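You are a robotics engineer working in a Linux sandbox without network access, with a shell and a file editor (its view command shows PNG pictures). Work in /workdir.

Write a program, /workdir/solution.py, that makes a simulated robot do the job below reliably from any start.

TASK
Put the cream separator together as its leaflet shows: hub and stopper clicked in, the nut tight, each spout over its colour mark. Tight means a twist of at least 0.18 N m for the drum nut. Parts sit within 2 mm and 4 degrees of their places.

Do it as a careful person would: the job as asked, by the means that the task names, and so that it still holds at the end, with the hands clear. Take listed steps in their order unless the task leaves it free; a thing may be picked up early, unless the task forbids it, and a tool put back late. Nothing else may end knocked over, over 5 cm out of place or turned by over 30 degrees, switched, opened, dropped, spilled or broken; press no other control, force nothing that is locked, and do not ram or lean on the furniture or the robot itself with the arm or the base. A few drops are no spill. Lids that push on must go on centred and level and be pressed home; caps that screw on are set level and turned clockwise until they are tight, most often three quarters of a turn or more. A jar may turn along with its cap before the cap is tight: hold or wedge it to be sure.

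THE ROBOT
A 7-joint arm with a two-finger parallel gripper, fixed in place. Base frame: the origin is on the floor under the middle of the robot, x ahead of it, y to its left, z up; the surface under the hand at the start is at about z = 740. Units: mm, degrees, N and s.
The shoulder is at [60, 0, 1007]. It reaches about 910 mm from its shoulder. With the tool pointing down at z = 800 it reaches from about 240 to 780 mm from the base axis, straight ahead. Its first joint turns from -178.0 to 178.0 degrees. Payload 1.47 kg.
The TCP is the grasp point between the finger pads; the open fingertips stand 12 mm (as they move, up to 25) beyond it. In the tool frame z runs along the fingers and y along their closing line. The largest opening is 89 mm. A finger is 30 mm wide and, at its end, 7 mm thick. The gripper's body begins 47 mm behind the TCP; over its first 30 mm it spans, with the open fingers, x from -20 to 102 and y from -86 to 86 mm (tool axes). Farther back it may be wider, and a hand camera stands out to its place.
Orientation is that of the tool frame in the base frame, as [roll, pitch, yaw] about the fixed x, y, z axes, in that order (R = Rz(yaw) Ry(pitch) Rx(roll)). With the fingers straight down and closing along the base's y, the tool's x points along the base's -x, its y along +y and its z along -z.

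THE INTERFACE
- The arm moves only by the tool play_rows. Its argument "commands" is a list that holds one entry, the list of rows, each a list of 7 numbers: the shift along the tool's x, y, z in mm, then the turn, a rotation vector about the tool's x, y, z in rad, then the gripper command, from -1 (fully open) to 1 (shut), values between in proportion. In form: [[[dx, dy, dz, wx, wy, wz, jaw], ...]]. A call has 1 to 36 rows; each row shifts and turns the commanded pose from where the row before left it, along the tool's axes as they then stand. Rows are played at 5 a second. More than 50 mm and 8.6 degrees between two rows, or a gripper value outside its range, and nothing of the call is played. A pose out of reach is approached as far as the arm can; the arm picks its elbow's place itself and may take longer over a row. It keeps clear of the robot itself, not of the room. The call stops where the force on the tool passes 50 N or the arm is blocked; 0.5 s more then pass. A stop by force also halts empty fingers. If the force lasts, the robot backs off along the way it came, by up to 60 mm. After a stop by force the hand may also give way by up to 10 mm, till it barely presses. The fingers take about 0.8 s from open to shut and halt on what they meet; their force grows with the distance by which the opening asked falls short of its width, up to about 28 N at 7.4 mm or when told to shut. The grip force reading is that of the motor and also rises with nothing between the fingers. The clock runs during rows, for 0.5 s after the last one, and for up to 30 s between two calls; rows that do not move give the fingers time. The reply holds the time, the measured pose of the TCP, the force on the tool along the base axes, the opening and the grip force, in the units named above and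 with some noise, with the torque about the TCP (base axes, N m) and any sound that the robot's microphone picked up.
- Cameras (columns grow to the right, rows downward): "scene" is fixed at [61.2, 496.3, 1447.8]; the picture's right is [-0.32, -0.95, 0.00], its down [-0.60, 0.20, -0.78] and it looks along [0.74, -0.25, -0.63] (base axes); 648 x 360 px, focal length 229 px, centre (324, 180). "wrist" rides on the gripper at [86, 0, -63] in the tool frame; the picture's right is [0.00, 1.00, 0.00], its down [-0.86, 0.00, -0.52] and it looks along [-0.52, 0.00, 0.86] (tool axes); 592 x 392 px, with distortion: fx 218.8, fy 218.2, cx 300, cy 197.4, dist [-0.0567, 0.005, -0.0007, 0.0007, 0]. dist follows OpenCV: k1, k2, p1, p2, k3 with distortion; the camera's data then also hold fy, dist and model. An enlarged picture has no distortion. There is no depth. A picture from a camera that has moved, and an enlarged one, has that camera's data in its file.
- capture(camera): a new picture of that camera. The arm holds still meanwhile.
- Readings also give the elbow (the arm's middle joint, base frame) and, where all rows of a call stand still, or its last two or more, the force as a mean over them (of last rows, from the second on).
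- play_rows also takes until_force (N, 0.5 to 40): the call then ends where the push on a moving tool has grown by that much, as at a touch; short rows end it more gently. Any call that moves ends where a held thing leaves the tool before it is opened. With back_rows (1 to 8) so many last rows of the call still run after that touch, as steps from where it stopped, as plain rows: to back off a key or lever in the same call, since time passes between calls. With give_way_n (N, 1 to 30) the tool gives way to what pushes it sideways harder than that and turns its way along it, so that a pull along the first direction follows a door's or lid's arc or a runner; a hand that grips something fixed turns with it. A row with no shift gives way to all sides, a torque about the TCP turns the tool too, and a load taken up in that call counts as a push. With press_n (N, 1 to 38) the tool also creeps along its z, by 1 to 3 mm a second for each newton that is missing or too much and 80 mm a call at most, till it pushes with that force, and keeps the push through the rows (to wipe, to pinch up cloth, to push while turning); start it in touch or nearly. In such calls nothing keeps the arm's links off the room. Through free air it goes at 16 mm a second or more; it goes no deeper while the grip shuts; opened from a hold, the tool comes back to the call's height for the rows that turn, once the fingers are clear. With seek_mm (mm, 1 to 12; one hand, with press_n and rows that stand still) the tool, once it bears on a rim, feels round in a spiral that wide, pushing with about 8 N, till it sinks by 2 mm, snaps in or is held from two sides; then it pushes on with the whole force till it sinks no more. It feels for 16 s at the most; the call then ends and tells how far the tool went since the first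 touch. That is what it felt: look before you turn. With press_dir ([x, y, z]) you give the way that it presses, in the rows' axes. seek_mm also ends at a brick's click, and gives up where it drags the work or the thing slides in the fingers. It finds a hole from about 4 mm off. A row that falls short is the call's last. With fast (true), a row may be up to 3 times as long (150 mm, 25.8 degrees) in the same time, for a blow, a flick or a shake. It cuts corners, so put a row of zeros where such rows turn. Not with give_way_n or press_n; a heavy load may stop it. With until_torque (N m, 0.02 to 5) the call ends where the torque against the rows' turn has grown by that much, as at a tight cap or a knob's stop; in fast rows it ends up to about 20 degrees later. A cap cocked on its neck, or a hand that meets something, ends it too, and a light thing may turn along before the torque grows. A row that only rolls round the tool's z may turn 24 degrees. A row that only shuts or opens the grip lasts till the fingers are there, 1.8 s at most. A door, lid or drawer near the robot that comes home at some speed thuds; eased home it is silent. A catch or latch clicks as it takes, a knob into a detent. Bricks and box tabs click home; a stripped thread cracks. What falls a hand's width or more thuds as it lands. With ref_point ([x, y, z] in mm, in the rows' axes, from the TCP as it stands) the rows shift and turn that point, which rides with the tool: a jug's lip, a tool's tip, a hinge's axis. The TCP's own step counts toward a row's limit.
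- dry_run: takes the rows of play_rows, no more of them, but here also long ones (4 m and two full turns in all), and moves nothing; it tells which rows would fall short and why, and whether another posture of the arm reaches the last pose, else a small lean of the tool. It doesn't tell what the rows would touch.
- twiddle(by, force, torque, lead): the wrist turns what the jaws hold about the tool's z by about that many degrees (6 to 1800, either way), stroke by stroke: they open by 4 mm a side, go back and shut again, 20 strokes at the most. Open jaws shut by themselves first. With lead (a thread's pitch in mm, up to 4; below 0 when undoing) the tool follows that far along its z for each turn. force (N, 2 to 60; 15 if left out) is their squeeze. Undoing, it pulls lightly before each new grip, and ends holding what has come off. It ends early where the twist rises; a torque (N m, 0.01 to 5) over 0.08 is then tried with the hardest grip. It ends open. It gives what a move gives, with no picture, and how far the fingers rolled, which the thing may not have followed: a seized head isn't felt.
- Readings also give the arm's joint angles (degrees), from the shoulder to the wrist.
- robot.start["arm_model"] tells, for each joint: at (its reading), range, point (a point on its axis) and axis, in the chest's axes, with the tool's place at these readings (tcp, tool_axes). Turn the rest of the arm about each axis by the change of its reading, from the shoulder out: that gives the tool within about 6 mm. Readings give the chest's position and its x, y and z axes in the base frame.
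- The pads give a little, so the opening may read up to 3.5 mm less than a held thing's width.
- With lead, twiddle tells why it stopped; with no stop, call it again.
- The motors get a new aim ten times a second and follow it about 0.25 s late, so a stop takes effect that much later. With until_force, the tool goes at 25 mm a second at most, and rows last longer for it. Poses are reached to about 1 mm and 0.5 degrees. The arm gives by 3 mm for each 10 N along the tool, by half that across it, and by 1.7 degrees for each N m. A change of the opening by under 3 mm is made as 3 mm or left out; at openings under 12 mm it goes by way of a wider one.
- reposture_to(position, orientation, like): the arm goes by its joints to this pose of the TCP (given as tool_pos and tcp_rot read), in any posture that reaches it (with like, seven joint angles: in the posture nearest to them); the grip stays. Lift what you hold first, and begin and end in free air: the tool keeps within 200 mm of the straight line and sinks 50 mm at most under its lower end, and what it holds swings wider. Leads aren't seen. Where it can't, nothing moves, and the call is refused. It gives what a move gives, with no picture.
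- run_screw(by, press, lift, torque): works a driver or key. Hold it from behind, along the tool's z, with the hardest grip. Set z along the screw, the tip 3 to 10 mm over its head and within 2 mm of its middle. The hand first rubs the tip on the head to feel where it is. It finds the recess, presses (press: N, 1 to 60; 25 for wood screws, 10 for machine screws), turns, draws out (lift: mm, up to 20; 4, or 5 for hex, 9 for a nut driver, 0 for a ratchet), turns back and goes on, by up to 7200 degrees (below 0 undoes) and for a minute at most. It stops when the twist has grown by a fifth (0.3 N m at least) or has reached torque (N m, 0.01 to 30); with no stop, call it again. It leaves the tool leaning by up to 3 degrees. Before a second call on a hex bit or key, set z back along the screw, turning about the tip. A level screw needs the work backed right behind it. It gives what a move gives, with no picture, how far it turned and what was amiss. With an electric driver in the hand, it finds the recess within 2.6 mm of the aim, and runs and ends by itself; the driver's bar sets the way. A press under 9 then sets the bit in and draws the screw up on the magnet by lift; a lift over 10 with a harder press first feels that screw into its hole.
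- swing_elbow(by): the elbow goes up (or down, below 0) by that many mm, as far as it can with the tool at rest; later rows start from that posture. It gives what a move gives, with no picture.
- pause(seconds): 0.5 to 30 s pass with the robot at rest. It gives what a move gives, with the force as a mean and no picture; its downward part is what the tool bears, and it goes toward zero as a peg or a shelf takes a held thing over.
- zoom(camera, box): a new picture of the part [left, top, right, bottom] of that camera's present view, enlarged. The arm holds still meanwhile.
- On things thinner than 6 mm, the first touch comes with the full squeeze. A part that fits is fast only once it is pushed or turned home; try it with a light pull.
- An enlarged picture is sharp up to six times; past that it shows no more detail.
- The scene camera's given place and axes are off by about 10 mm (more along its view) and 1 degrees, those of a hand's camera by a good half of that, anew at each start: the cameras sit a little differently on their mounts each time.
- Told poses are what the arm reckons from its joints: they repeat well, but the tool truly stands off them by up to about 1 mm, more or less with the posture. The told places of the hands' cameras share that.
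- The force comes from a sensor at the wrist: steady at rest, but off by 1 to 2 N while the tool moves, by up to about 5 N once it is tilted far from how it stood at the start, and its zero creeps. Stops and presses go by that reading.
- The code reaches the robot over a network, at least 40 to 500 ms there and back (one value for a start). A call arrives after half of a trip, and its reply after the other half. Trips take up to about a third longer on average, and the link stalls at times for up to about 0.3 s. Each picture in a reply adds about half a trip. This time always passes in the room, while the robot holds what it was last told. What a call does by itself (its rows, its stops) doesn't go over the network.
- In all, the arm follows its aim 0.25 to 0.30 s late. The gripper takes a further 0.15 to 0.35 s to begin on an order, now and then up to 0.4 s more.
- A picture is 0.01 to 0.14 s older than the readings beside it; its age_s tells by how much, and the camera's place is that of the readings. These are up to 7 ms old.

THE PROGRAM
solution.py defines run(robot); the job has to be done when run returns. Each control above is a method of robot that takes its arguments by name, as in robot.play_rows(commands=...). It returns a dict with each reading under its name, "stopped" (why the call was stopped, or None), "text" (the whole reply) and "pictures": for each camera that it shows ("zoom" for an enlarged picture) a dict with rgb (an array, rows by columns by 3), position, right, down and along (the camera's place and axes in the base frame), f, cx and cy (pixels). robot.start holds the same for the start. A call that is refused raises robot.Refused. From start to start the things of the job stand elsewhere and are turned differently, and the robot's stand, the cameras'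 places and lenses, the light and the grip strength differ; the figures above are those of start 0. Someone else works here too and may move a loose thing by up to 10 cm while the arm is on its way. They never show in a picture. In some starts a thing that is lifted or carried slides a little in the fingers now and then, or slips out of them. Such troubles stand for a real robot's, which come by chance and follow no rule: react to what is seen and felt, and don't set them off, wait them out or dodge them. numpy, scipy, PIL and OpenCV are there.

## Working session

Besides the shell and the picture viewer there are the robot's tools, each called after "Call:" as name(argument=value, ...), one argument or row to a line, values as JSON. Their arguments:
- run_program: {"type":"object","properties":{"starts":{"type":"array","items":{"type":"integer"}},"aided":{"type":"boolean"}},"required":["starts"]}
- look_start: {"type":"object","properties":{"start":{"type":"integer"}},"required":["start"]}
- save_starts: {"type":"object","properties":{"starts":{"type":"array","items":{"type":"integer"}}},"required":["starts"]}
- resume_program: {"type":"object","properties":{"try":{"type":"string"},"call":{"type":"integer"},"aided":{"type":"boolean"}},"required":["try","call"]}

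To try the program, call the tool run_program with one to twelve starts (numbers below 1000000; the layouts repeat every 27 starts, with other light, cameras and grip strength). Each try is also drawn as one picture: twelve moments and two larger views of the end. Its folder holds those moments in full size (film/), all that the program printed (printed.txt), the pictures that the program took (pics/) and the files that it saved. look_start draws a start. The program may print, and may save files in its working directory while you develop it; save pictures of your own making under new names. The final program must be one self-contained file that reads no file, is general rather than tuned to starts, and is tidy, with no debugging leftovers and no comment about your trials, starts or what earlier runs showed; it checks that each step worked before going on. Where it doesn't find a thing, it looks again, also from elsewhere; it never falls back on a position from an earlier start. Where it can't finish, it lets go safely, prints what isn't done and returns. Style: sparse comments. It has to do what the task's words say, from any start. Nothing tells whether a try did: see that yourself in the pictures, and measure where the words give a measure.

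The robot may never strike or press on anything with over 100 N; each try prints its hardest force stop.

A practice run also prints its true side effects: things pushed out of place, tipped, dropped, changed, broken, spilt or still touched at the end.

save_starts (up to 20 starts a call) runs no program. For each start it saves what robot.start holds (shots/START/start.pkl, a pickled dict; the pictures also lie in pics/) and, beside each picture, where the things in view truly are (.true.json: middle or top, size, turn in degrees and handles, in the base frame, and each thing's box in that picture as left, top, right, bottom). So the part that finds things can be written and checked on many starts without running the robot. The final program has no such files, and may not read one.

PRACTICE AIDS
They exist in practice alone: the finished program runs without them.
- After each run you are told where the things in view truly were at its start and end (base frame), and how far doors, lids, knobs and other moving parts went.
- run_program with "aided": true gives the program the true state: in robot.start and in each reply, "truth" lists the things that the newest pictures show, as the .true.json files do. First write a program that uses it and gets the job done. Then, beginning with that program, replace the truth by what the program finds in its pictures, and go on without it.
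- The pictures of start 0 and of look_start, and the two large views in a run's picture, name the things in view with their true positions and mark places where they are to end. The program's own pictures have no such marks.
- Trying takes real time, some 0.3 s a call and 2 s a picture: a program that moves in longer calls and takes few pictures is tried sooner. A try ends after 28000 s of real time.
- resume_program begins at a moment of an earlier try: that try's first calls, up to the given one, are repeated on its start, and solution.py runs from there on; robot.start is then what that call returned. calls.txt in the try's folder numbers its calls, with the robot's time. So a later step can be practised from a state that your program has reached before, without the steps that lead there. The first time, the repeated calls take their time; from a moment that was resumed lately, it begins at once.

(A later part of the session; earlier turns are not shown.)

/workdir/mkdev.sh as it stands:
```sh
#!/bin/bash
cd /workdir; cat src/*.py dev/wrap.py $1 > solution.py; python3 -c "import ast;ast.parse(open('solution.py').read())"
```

```bash
cd /workdir && wc -l src/*.py && ./mkdev.sh && python3 -c "import ast;ast.parse(open('solution.py').read())" && ls
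```

```text
   133 src/a_geom.py
   157 src/b_shapes.py
   247 src/c_vision.py
   254 src/d_detect.py
   132 src/e_scene.py
   144 src/f_arm.py
    97 src/g_grips.py
   283 src/h_worker.py
   614 src/i_job.py
  2061 total
dev
mkdev.sh
mkexp.sh
pics
py
runs
shots
solution.py
src
start0
summ.py
```

```bash
cd /workdir && cat src/i_job.py
```

```text
# ---------------------------------------------------------------- the job

STEPS = [(HUB, 84), (GASKET, 92), *((DISC, 94 + 5 * i) for i in range(5)), (NECKED, 119), (HOOD, 96), (NUT, 150),
         (SKIM, 90), (CREAM, 126), (CHAMBER, 162), (FLOAT, 171), (BOWL, 188), (STOPPER, 198.5)]
# How far above its seat a part may be let go, and the push with which it is set down.
RELEASE = {HUB: (11, 7), GASKET: (2.5, 3), DISC: (None, 3), NECKED: (None, 3), HOOD: (2.5, 6), NUT: (11.5, 4),
           FLOAT: (5, 3), STOPPER: (8, 5)}
PRESSED = HUB, NUT, STOPPER
STEM_LEDGE, TWIST = 132, .27


def stance(shape, tool):
    """How a part stands to its seat when let go: the gasket tilts, to keep the fingers off the hub's stem."""
    if shape is not GASKET:
        return Pose()
    out = unit(tool.p * [1, 1, 0])
    return Pose().turned(turn(np.cross(UP, out), 28), out * shape.radius).shifted(-.5 * out)


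class Job(Worker):
    def __init__(self, robot):
        super().__init__(robot)
        self.steps, self.marks, self.shunned = list(STEPS), {}, []
        self.last_seen, self.placed = {}, False

    # ------------------------------------------------------------ planning

    def find_mark(self, wanted):
        """Finds the bearing of a spout's mark, from in front of it; anew if the housing has been moved."""
        scene, turns = self.scene, [0, 180, 90, -90] * 2
        for squint in range(24, 60, 5):
            if wanted in self.marks and norm(self.marks[wanted][0] - scene.base.p) < 4:
                return
            views = self.gauge(turns.pop(0))
            for shape, side in (SKIM, 225), (CREAM, 135):
                found = mark_bearing(shape.colour, scene.base, views, scene.loose + scene.tower[1:])
                if found is None:
                    continue
                if min(abs(wrap(found - bearing(view.pose.p - scene.base.p))) for view in views) < squint:
                    self.marks[shape] = scene.base.p, found
                elif wanted not in self.marks or shape is wanted:
                    turns.insert(0, found + side - self.azimuth(scene.base.p))
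        raise Stuck(f'the mark for the {wanted.name} was not found')

    def seat(self, shape, height):
        """Where a part belongs: in the ring beneath it, and as near the housing's axis as that allows."""
        ring = self.scene.ring[1].p
        p = self.scene.base.p + at_height(ring * (.6 if shape.radius > 50 else 1), height)
        return Pose(p, turn(UP, self.marks[shape][1]) if shape.has_chute else np.eye(3))

    def seats(self, shape, height):
        if shape.has_chute:
            self.find_mark(shape)
        return [self.seat(shape, height) * Pose(R=turn(UP, yaw)) for yaw in range(0, 360, 360 if shape.has_chute else 20)]

    def best_seat(self, shape, grip, tool, seats, room, costs=0.):
        """The tool's pose for setting down a part held that way, and its cost."""
        poses = [seat * stance(shape, tool) * tool for seat in seats]
        q, effort = self.effort(poses, [pose.shifted(UP * 90) for pose in poses])
        if shape:
            slope = angle(poses[0](self.camera.mount.p) - seats[0].p, UP)
            effort += crowding(85 - slope, 0, 30)
        lift = UP * {DISC: 6, NECKED: 6, NUT: 8, FLOAT: 1, GASKET: 3}.get(shape, 0)

        def extra(i):
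            links, back = self.kinematics.links(q[i]), -35 * poses[i].axis
            gap, floor = np.min([room.gaps(poses[i].shifted(d), grip.parting, links=links + d) for d in (lift, back)], 0)
            return crowding(gap, -2, 4) + crowding(floor, -9, -2)

        best, cost = cheapest(effort + costs, extra)
        return None if best is None else poses[best], cost

    def plan(self, thing, seats=()):
        """The best way to take the thing, such that it can also be set on one of the seats."""
        ways, room, cloud, known = grasps(thing), Room(self.scene, thing), thing.cloud, {}
        sunk = room.clearance(cloud) * (room.clearance(cloud) < 2.5)
        tools = [thing.pose * way.tool for way in ways]
        q, costs = self.effort(tools, [t.shifted(UP * 50) for t in tools], [t.shifted(-55 * t.axis) for t in tools])
        for pose in self.shunned:
            costs += [4 * (norm(t.p - pose.p) < 15 and abs(t.R[:, 1] @ pose.R[:, 1]) > .95) for t in tools]

        def extra(i):
            grip, tool, links = ways[i].grip, tools[i], self.kinematics.links(q[i])
            tool = tool.shifted(tool.axis * (finger_tip(grip.width) - finger_tip(grip.opening)))
            gap, floor = room.gaps(tool, grip.opening, links=links)
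            cost = crowding(gap, 0, 7) + crowding(floor - sunk, *((-1.6, -.3) if grip.shallow else (-.5, 3)))
            if cost < np.inf:
                cost += crowding(Room.nearest(cloud, tool, hand_boxes(grip.opening)), 1, 3)
                cost += crowding(min(min(room.gaps(tool.shifted(-d * tool.axis), grip.opening)) for d in (25, 55)), 0, 7)
            if seats and cost < np.inf:
                local = ways[i].tool
                key = i if thing.shape.has_chute else (grip, *np.round([*local.R[2], local.p[2], norm(local.p)], 2))
                if key not in known:
                    known[key] = self.best_seat(thing.shape, grip, local, seats, room)[1]
                cost += known[key]
            return cost

        best, cost = cheapest(costs + [way.cost for way in ways], extra)
        return (None if best is None else ways[best]), cost

    # ------------------------------------------------------------ taking

    def locate(self, shape):
        """The loose thing of that shape that is best taken next, searching for it if need be."""
        scene = self.scene
        wanted = [step[0] for step in self.steps]
        for attempt in range(5):
            missing = list((Counter(wanted) - Counter(thing.shape for thing in scene.loose)).elements())
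            if shape not in missing or (attempt > 2 and missing.count(shape) < wanted.count(shape)):
                return max((thing for thing in scene.loose if thing.shape is shape),
                           key=lambda thing: thing.middle[2] - .02 * norm(thing.middle - scene.base.p))
            spot = self.last_seen.get(shape)
            if attempt < 2 and spot is not None:
                self.search(missing, spot, (0, 180) if attempt else (-70, 70), (0, 90, 108, 180) if attempt else None)
            elif 2 <= attempt < 4:
                self.survey(wanted, (-70, 70) if attempt == 2 else (0, 180))
        raise Stuck(f'the {shape.name} was not found')

    def forget(self, thing):
        self.scene.loose.remove(thing)
        self.last_seen[thing.shape] = thing.middle

    def confirm(self, thing):
        """Looks at the thing from where the hand is; tells how far it was from where it was thought."""
        view, others = self.photo(np.vstack([thing.cloud, around(thing.middle, thing.shape.extent + 15)])), self.scene.others(thing)
        levels = () if thing.middle[2] > TABLE + 80 else (TABLE, MAT, MAT + 8)
        now = settle(thing, [view], others, levels, 16)
        moved = max(norm(now.middle - thing.middle), min(angle(now.pose.axis, thing.pose.axis) / 2, 6 / (now.score + .01)))
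        if now.score < .33 or moved > 12:
            self.forget(thing)
            raise Mishap(f'the {thing.shape.name} is not where it was')
        if now.pose.tilt > 1 and thing.views and moved < 6:
            both = settle(now, [view] + thing.views[:2], others, levels, 6)
            if judge(now.shape, both.pose, [view], others, 1., (.3, .3, .3, .5)).score > .88 * now.score:
                now = both
        now.pose = Room(self.scene, thing).grounded(now, unit(view.pose.p - now.middle))
        if now.shape.has_chute:
            aim_chute(now, [view] + thing.views[:2] * int(moved < 3), others)
        thing.pose, thing.views = now.pose, [view] + thing.views * int(moved < 6)
        return moved

    def pick(self, thing, seats=()):
        """Takes the thing and lifts it; False if there is no way to."""
        arm = self.arm
        for _ in range(4):
            way, _ = self.plan(thing, seats)
            if way is None:
                return False
            if abs(arm.opening - way.grip.opening) > 3:
                arm.grip(way.grip.opening)
            self.travel(thing.pose * way.tool * Pose(-55 * UP))
            if self.confirm(thing) < 2:
                break
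        self.close_on(thing, way.grip, thing.pose * way.tool)
        self.forget(thing)
        held = arm.pose.inverse() * thing.pose
        self.held, self.grip = Thing(thing.shape, held.shifted(-Y_AXIS * (held * way.tool).p[1])), way.grip
        arm.ease_off(UP, 12, 30)
        self.check_hold()
        return True

    def close_on(self, thing, grip, tool):
        arm, axis = self.arm, tool.axis
        growth = finger_tip(grip.width) - finger_tip(grip.opening)
        touched = arm.feel(tool.shifted(-7 * axis), force=4., step=4.)
        if not touched:
            arm.move(tool.shifted(-7 * axis))
            touched = arm.feel(tool.shifted(axis * (growth + 1.5) * grip.shallow), step=1.2)
        short = (tool.p - arm.pose.p) @ axis + growth
        if not touched or short < 2 + .3 * grip.reaches[-1]:
            if touched and not grip.shallow:
                arm.shift(-axis * growth)
            arm.grip(0)
            if abs(arm.opening - grip.width + .5) < (3.5 if grip.width > 6 else 2.6):
                return
            arm.grip(grip.opening)
        arm.shift(-55 * axis)
        self.shunned.append(tool)
        self.forget(thing)
        raise Mishap(f'the fingers did not get round the {thing.shape.name}')

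    def in_the_way(self, thing):
        """Loose things near the thing, the nearest first, each with whether it lies on it."""
        rows, own = [], thing.cloud[::2]
        for other in self.scene.loose:
            if other is not thing and norm(other.middle - thing.middle) < other.shape.extent + thing.shape.extent + 30:
                d = other.cloud[::2, None] - own
                over = (norm(d[..., :2]) < 2.5) & (d[..., 2] > 0)
                rows.append((norm(d).min(), other, over.sum() > 2 * np.sum((norm(d[..., :2]) < 2.5) & (d[..., 2] < 0)) + 1))
        return [(other, on) for gap, other, on in sorted(rows, key=lambda row: row[0]) if gap < 30]

    def set_aside(self, thing, seats=()):
        """Moves the thing to where there is room, turned so that it can be taken to the seats."""
        if not self.pick(thing):
            return False
        self.lay_down(seats)
        return True

    def lay_down(self, seats=()):
        scene, shape = self.scene, self.held.shape
        self.sight_held(self.photo((self.arm.pose * self.held.pose)(shape.cloud)))
        own, room = self.held.pose, Room(scene)
        back = unit(own.axis * own.axis[2] - UP + 1e-6 * X_AXIS)
        places, costs = [], []
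        for rest, yaw in product(np.radians(shape.rests), range(0, 360, 30)):
            R = turn(UP, yaw) @ swing(own.axis * np.cos(rest) + back * np.sin(rest), UP) @ own.R
            for place, free in scene.free_places(shape, R) if (R @ own.R.T)[2, 2] < -.3 else ():
                places.append(place)
                costs.append(norm(place.p - self.arm.pose.p) / 150 + 8 * (1 - free / 45) ** 2
                             + ((norm((place.p - scene.shoulder)[:2]) - 520) / 90) ** 2
                             + (rest > 0) * (3 + (wrap(bearing(-place.axis) - self.azimuth(place.p)) / 90) ** 2))
        order = np.argsort(costs)[:1500]
        tool, places, costs = own.inverse(), [places[i] for i in order], np.array(costs)[order]
        for _ in range(12):
            goal = self.best_seat(None, self.grip, tool, places, room, costs)[0] if places else None
            if goal is None:
                break
            laid = Thing(shape, goal * self.held.pose)
            if not seats or self.plan(laid, seats)[1] < 25:
                self.travel(goal.shifted(UP * 20))
                self.arm.feel(goal.shifted(-UP * 3), force=2.5)
                self.check_hold()
                self.let_go()
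                scene.loose.append(laid)
                return
            costs += [9 * (norm(place.p - laid.pose.p) < 70 and angle(place.axis, laid.pose.axis) < 20) for place in places]
        raise Stuck(f'there is no room to lay down the {shape.name}')

    def let_go(self):
        arm, shape = self.arm, self.held.shape
        self.last_seen[shape], self.held = (arm.pose * self.held.pose)(shape.middle), None
        arm.grip(self.grip.parting)
        arm.ease_off(UP if shape is GASKET else -arm.pose.axis, 20, 35)

    # ------------------------------------------------------------ putting on

    def sight_held(self, view):
        """Brings the held part's place in the fingers up to date."""
        tool, (shape, pose) = view.tool, self.held
        pose, pads, others = tool * pose, tool((0, 0, finger_tip(self.grip.width) - 5)), self.scene.others()
        slack = (6, 3 if self.grip.radius else .4, 6, 8)
        best = polish(shape, pose, [view], others, slack, tool.R)
        if best.score < .58:
            slid = [pose.turned(turn(tool.R[:, 1], a), pads).shifted(d * tool.axis) for a in range(-30, 31, 10) for d in (0, 6)]
            slid = best_of([judge(shape, start, [view], others, 3., slack, tool.R) for start in slid])
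            slid = polish(shape, slid.pose, [view], others, slack, tool.R, 10)
            best = slid if slid.score > 1.1 * best.score else best
        if best.score > .25:
            if shape.has_chute:
                aim_chute(best, [view], others, 6.)
            self.held.pose = tool.inverse() * best.pose

    def goal(self, height):
        """The tool's pose that sets the held part on its seat, turning it no more than needed."""
        shape, pose = self.held
        seat, tilt = self.seat(shape, height), stance(shape, pose.inverse())
        now = self.arm.pose * pose * tilt.inverse()
        return Pose(seat.p, seat.R if shape.has_chute else swing(now.axis, UP) @ now.R) * tilt * pose.inverse()

    def sight(self, height):
        """Sees the held part and the tower in one picture."""
        shape, pose = self.held
        view = self.photo(np.vstack([(self.arm.pose * pose)(shape.cloud), around(self.scene.base.p + UP * max(height, 96), 62)]))
        self.sight_held(view)
        return self.place_tower([view], others=[(shape, self.arm.pose * self.held.pose)])

    def viewpoint(self, over):
        """A pose near the one over the tower from which the hand and its load do not hide the tower's rim."""
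        shape, place = self.scene.ring
        rim = around(self.scene.base(place((0, 0, shape.height))), shape.girth[-2])
        back = unit(over.R @ self.camera.mount.R[:, 1] * [1, 1, 0])
        poses = [over.shifted(back * d) for d in range(0, 151, 25)]
        costs = [12 * (1 - self.in_sight(pose, rim)) ** 2 + norm(pose.p - over.p) / 40 for pose in poses]
        return poses[np.argmin(costs + .3 * np.minimum(self.kinematics.reach(poses)[1], 99))]
< truncated lines 277-284 >
...efore = self.held.pose
            goal, _ = self.best_seat(shape, self.grip, before.inverse(), self.seats(shape, height), Room(scene))
            if goal is None:
                break
            self.travel(self.viewpoint(goal.shifted(UP * (above + 25))))
            if not self.sight(height) and not checked:
                self.gauge()
                checked = True
            elif angle(before.axis, self.held.pose.axis) < 6:
                return above
        self.lay_down()
        raise Mishap(f'the {shape.name} lay badly in the fingers')

    def line_up(self, height, above):
        """Looks and corrects until the held part is straight over its seat."""
        arm = self.arm
        for looks in range(5):
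            goal = self.goal(height).shifted(UP * above)
            off = max(norm(goal.p - arm.pose.p), angle(goal.R.T, arm.pose.R.T).max())
            if looks and off < 2.5:
                break
            if arm.feel(goal, force=5., step=5.):
                arm.shift(UP * 10)
            self.check_hold()
            self.sight(height)

    def put_on(self, height):
        shape = self.held.shape
        above = self.carry_over(height)
        for spread in (1.1, 2, 3):
            self.line_up(height, above)
            if shape.radius > 50:
                self.line_up(height, 15)
            if self.lower(height, spread * (1.8 if shape in (HUB, STOPPER) else 1)):
                return self.let_go()
            self.arm.shift(UP * 10)
        self.arm.shift(UP * above)
        self.lay_down()
        raise Mishap(f'the {shape.name} did not go on')

    def lower(self, height, spread):
        """Lowers the held part till it is near enough its seat; where it catches, tries beside."""
        arm, shape, goal = self.arm, self.held.shape, self.goal(height)
        enough, push = RELEASE.get(shape, (2.5, 3.5))
        if enough is None:
            enough, goal = STEM_LEDGE - height - 5, goal.shifted(UP * 5)
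        bearings = (90, 270, 0, 180) if spread < 2 else (90, 270, 30, 210, 150, 330)
        for beside in (np.zeros(3), *(spread * heading(bearing(goal.R[:, 1]) + np.array(bearings)))):
            aim = goal.shifted(beside)
            arm.move(Pose(at_height(aim.p, arm.aim.p[2]), aim.R))
            arm.feel(aim.shifted(-UP * (1 + push / 2)), force=push)
            self.check_hold()
            if arm.pose.p[2] - goal.p[2] < enough:
                return True
            arm.shift(UP * (3 + push / 2))
        return False

    # ------------------------------------------------------------ making sure

    def inspect(self, shape, height):
        """The part as it now sits on the tower, and whether that is right."""
        scene, seat = self.scene, self.seat(shape, height)
        points = np.vstack([seat(shape.cloud), around(seat.p, 62)])
        toward = bearing(seat.R[:, 0]) + 180 if shape.has_chute else self.azimuth(seat.p)
        views = [self.photo(points)]
        for side in (30, -60, None):
            self.place_tower(views[-1:], others=[(shape, seat)])
            seat, others = self.seat(shape, height), scene.others()
            free = best_of([judge(shape, seat.shifted(UP * z), views, others, 3., (5, 5, 8, 10)) for z in (0, 4, 9, 18)])
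            free = settle(free, views, others, (), 10)
            level = judge(shape, seat, views, others, 2.5, (3, 3, .05, .03))
            thing = level if level.score > .92 * free.score else free
            aimed = not shape.has_chute or aim_chute(thing, views, others)
            right = aimed and self.sits(thing, seat)
            if right or side is None:
                return thing, right
            views = views[-1:] + [self.look(points, slant(toward + side, 22), 220.)]

    @staticmethod
    def sits(thing, seat):
        """Whether the part is on its seat, or, if it has yet to be pressed or screwed home, ready for that."""
        d, shape = thing.pose.p - seat.p, thing.shape
        off, high, tilt = (2.5, RELEASE[shape][0] + 1, 9) if shape in PRESSED else (1.6, 1.6, 2.5)
        off += 2 * (shape in ROAMING)
        turned = shape.has_chute and angle(thing.pose.R[:, 0], seat.R[:, 0]) > 2.5
        return thing.score > .25 and norm(d[:2]) < off and -3 < d[2] < high and thing.pose.tilt < tilt and not turned

    def over_axis(self, level, opening, wrist=None):
        """Brings the upright hand over the tower with its finger ends at that level."""
        arm, scene = self.arm, self.scene
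        point = scene.base(at_height(scene.built[-1][1].p, level + finger_tip(opening)))
        poses = [Pose(point, tool_down(yaw)) for yaw in range(0, 360, 15)]
        costs = 0. if wrist is None else ((np.degrees(self.kinematics.reach(poses)[0][:, 6]) - wrist) / 30) ** 2
        pose = self.choose(poses, costs, -20., 10., opening)
        arm.grip(opening)
        self.travel(pose.shifted(UP * 15))
        arm.move(pose)
        return pose

    def touch(self, pose, level):
        """Feels down from the pose for a top that should be at the level; tells how much higher it is."""
        arm = self.arm
        aim = Pose(at_height(pose.p, self.scene.base.p[2] + level + finger_tip(arm.opening)), pose.R)
        if not arm.feel(aim.shifted(UP * 5), step=3.):
            arm.feel(aim.shifted(-UP * 4), step=1.)
        return arm.pose.p[2] - aim.p[2]

    def press_home(self, level):
        """Presses a part's top till it clicks, giving way sideways so as not to drag the tower."""
        arm = self.arm
        pose = self.over_axis(level + 20, 0.)
        arm.rest(3)
        free = arm.force
        self.touch(pose, level)
        for _ in range(24):
            arm.rest(2)
            force = arm.force - free
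            if force[2] > (12 if arm.clicks else 41):
                break
            step = np.r_[np.clip(.17 * force[:2], -1, 1), -1.6] @ arm.pose.R
            arm.play([[*step, 0, 0, 0, arm.jaw]])
        arm.move(pose.shifted(UP * 10), step=4.)
        if arm.clicks:
            return True
        arm.move(pose)
        high = self.touch(pose, level)
        arm.move(pose)
        return abs(high) < 1.2

    def stacked(self, level):
        """Feels on both sides of the stem whether the discs stand as high as they should."""
        pose = self.over_axis(self.scene.top + 14, 23.)
        for _ in range(3):
            high = self.touch(pose, level)
            if high < 2:
                break
            self.arm.feel(self.arm.pose.shifted(-UP * 6), force=7.)
            self.arm.shift(UP * 12)
            pose = Pose(pose.p, pose.R @ turn(UP, -60 * np.sign(self.arm.joints[6])))
            self.arm.move(pose)
        self.arm.move(pose)
        return high

    def centre_gasket(self, height):
        """Works the gasket toward the middle of the hub's flange; tells whether it lies flat around the step there."""
        scene = self.scene
        for near in (1.1, 1.1, 1.1, 1.3, 1.5, 1.5):
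            seat = self.seat(GASKET, height)
            view = self.look(around(seat.p, 62), slant(self.azimuth(seat.p) + 180, 18), 190.)
            if not self.place_tower([view], others=[(GASKET, seat)]):
                self.gauge()
                continue
            seat = self.seat(GASKET, height)
            riding = [seat.shifted(d * heading(a) + .9 * UP) for d in (2, 4, 6.5, 9, 12) for a in range(0, 360, 20)]
            gasket = best_of([judge(GASKET, pose, [view], scene.others(), 1.5, (1, 1, .3, .8)) for pose in [seat] + riding])
            off = (gasket.pose.p - seat.p) * [1, 1, 0]
            if gasket.score < .4 or norm(off) < near:
                return gasket.score >= .4
            self.pinch_gasket(seat.p + 2 * UP, off)
        return False

    def pinch_gasket(self, point, off):
        """Pinches the gasket and the flange beneath it into line, leaning to pass the stem."""
        arm, opening = self.arm, min(2 * GASKET.radius + 6 + max(2 * norm(off), 6), 86)
        ways = list(product((0, -15, 15, -30, 30), (-90, 90), (36, 42)))
        poses = [Pose(point, tool_down(bearing(off) + beside + side, lean)) * Pose(UP * (5 - finger_tip(opening)))
                 for beside, side, lean in ways]
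        pose = self.choose(poses, np.array([(beside / 12) ** 2 for beside, _, _ in ways]), 0., 4., opening)
        arm.grip(opening)
        self.travel(pose.shifted(UP * 35))
        if not arm.feel(pose, step=3.):
            arm.grip(2 * GASKET.radius + .5)
            arm.grip(opening)
        arm.ease_off(UP, 20, 45)

    def true_up(self):
        """Brings the part last put on onto the housing's axis; tells whether it is near enough."""
        (shape, place), bias = self.scene.built[-1], np.zeros(3)
        self.gauge()
        for _ in range(5):
            if norm(place.p[:2]) < .9:
                break
            out = unit(place.p * [1, 1, 0])
            self.nudge(shape, self.scene.base(at_height(-bias, place.p[2])), bearing(out))
            self.gauge()
            bias += .5 * out * (out @ place.p)
        return norm(place.p[:2]) < 1.7

    def nudge(self, shape, seat, off):
        """Closes the fingers on a part where it ought to be; a wide ring is only pushed, by the outer finger."""
        arm, grip = self.arm, GRIPS[shape][0]
        shut, radius = (13.5, shape.radius - 13.5 / 2) if grip.radius else (0, 0)
        point = seat + UP * (grip.height - 2 + finger_tip(grip.width))
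        ways = list(product((0, -15, 15, -30, 30), (-90, 90)))
        poses = [Pose(point + radius * heading(off + beside), tool_down(off + beside + flip)) for beside, flip in ways]
        pose = self.choose(poses, np.array([(beside / 10) ** 2 for beside, _ in ways]), -2., 2., grip.opening + 2)
        arm.grip(grip.opening + 2)
        self.travel(pose.shifted(UP * 25))
        if not arm.feel(pose, step=3.):
            arm.trim(pose)
            arm.grip(shut)
            arm.grip(grip.opening + 2)
        arm.ease_off(UP, 16, 40)

    def tighten(self, nut, height):
        """Screws the nut down and tries its twist; tells whether it is tight on the hood."""
        arm = self.arm
        pose = self.over_axis(self.scene.top + 8, NUT.radius * 2 + 10, -70)
        arm.feel(Pose(at_height(pose.p, min(nut.pose.p[2], self.scene.base.p[2] + height + 11) + 3 + finger_tip(34)), pose.R))
        arm.grip(0)
        arm.play([[0, 0, 0, 0, 0, np.radians(10), arm.jaw]] * 12, press_n=5, until_torque=.3)
        tight = False
        for _ in range(5):
            arm.note(self.robot.twiddle(by=1800, force=15, torque=.3, lead=1.5))
            if 'torque' in (arm.stopped or ''):
                tight = self.holds_twist()
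                if tight:
                    break
        arm.grip(NUT.radius * 2 + 10)
        arm.shift(UP * 30)
        pose = self.over_axis(self.scene.top + 8, 23.)
        high = self.touch(pose, height + NUT.height)
        arm.move(pose)
        return tight and abs(high) < 2

    def holds_twist(self):
        arm = self.arm
        arm.rest(3)
        free = arm.twist
        arm.grip(0)
        for _ in range(15):
            arm.play([[0, 0, 0, 0, 0, np.radians(1), arm.jaw]])
            if arm.twist - free > TWIST:
                break
        tight = arm.twist - free > TWIST
        arm.grip(NUT.radius * 2 + 10)
        return tight

    def finish(self, thing, height):
        if thing.shape is NUT:
            return self.tighten(thing, height)
        if thing.shape in PRESSED and not self.press_home(height + thing.shape.height):
            return False
        return thing.shape not in ROAMING or self.true_up() or thing.shape is STOPPER

    def secure(self, shape, height):
        """Finishes the part that was put on and counts it to the tower; where it sits wrong, it is loose again."""
        scene, place = self.scene, Pose(UP * height)
        if (self.centre_gasket(height) if shape is GASKET else
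                shape in (DISC, NECKED) and abs(self.stacked(height + shape.height)) < 2):
            scene.built.append((shape, place))
            return True
        thing, right = self.inspect(shape, height)
        if shape in ROAMING:
            place = Pose(at_height(thing.pose.p - scene.base.p, height), swing(thing.pose.axis, UP) @ thing.pose.R)
        if right and shape not in (GASKET, DISC, NECKED):
            scene.built.append((shape, place))
            try:
                right = self.finish(thing, height)
            finally:
                scene.built.pop()
            if right:
                scene.built.append((shape, place))
                return True
        if thing.score > .3:
            scene.loose.append(thing)
        return False

    # ------------------------------------------------------------ the steps

    def attempt(self, shape, height):
        seats = self.seats(shape, height)
        if self.held and self.held.shape is not shape:
            self.lay_down()
        if not self.held and not self.placed:
            thing = self.locate(shape)
            near = self.in_the_way(thing)
            for other, on in near:
                if on and self.set_aside(other):
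                    return False
            if not self.pick(thing, seats):
                if not (self.set_aside(thing, seats) or any(self.set_aside(other) for other, _ in near)):
                    self.forget(thing)
                    raise Mishap(f'there is no way to take the {shape.name}')
                return False
        if not self.placed:
            self.arm.clicks = 0
            self.put_on(height)
            self.placed = True
        secured, self.placed = self.secure(shape, height), False
        if not secured:
            raise Mishap(f'the {shape.name} does not sit right')
        return True

    def mount(self, shape, height):
        for _ in range(10):
            try:
                if self.attempt(shape, height):
                    return
            except (Mishap, self.robot.Refused) as mishap:
                print(f'Trying again: {mishap}.')
                if not self.held:
                    self.last_seen.setdefault(shape, self.arm.pose.p)
        raise Stuck(f'the {shape.name} could not be put on')

    def assemble(self):
        self.get_bearings()
        self.survey([shape for shape, _ in self.steps])
        while self.steps:
            self.mount(*self.steps[0])
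            self.steps.pop(0)

    def withdraw(self):
        """Lays down what is still in the hand, and takes the hand clear."""
        for _ in range(3):
            try:
                if self.held:
                    self.lay_down()
            except (Stuck, Mishap) as trouble:
                print(f'Laying down: {trouble}.')
        self.arm.shift(UP * 60)


def run(robot):
    job = Job(robot)
    try:
        job.assemble()
        print('The cream separator is put together.')
    except (Stuck, Mishap, robot.Refused) as trouble:
        print(f'Stopped: {trouble}. Not put on: {", ".join(shape.name for shape, _ in job.steps)}.')
    job.withdraw()
```

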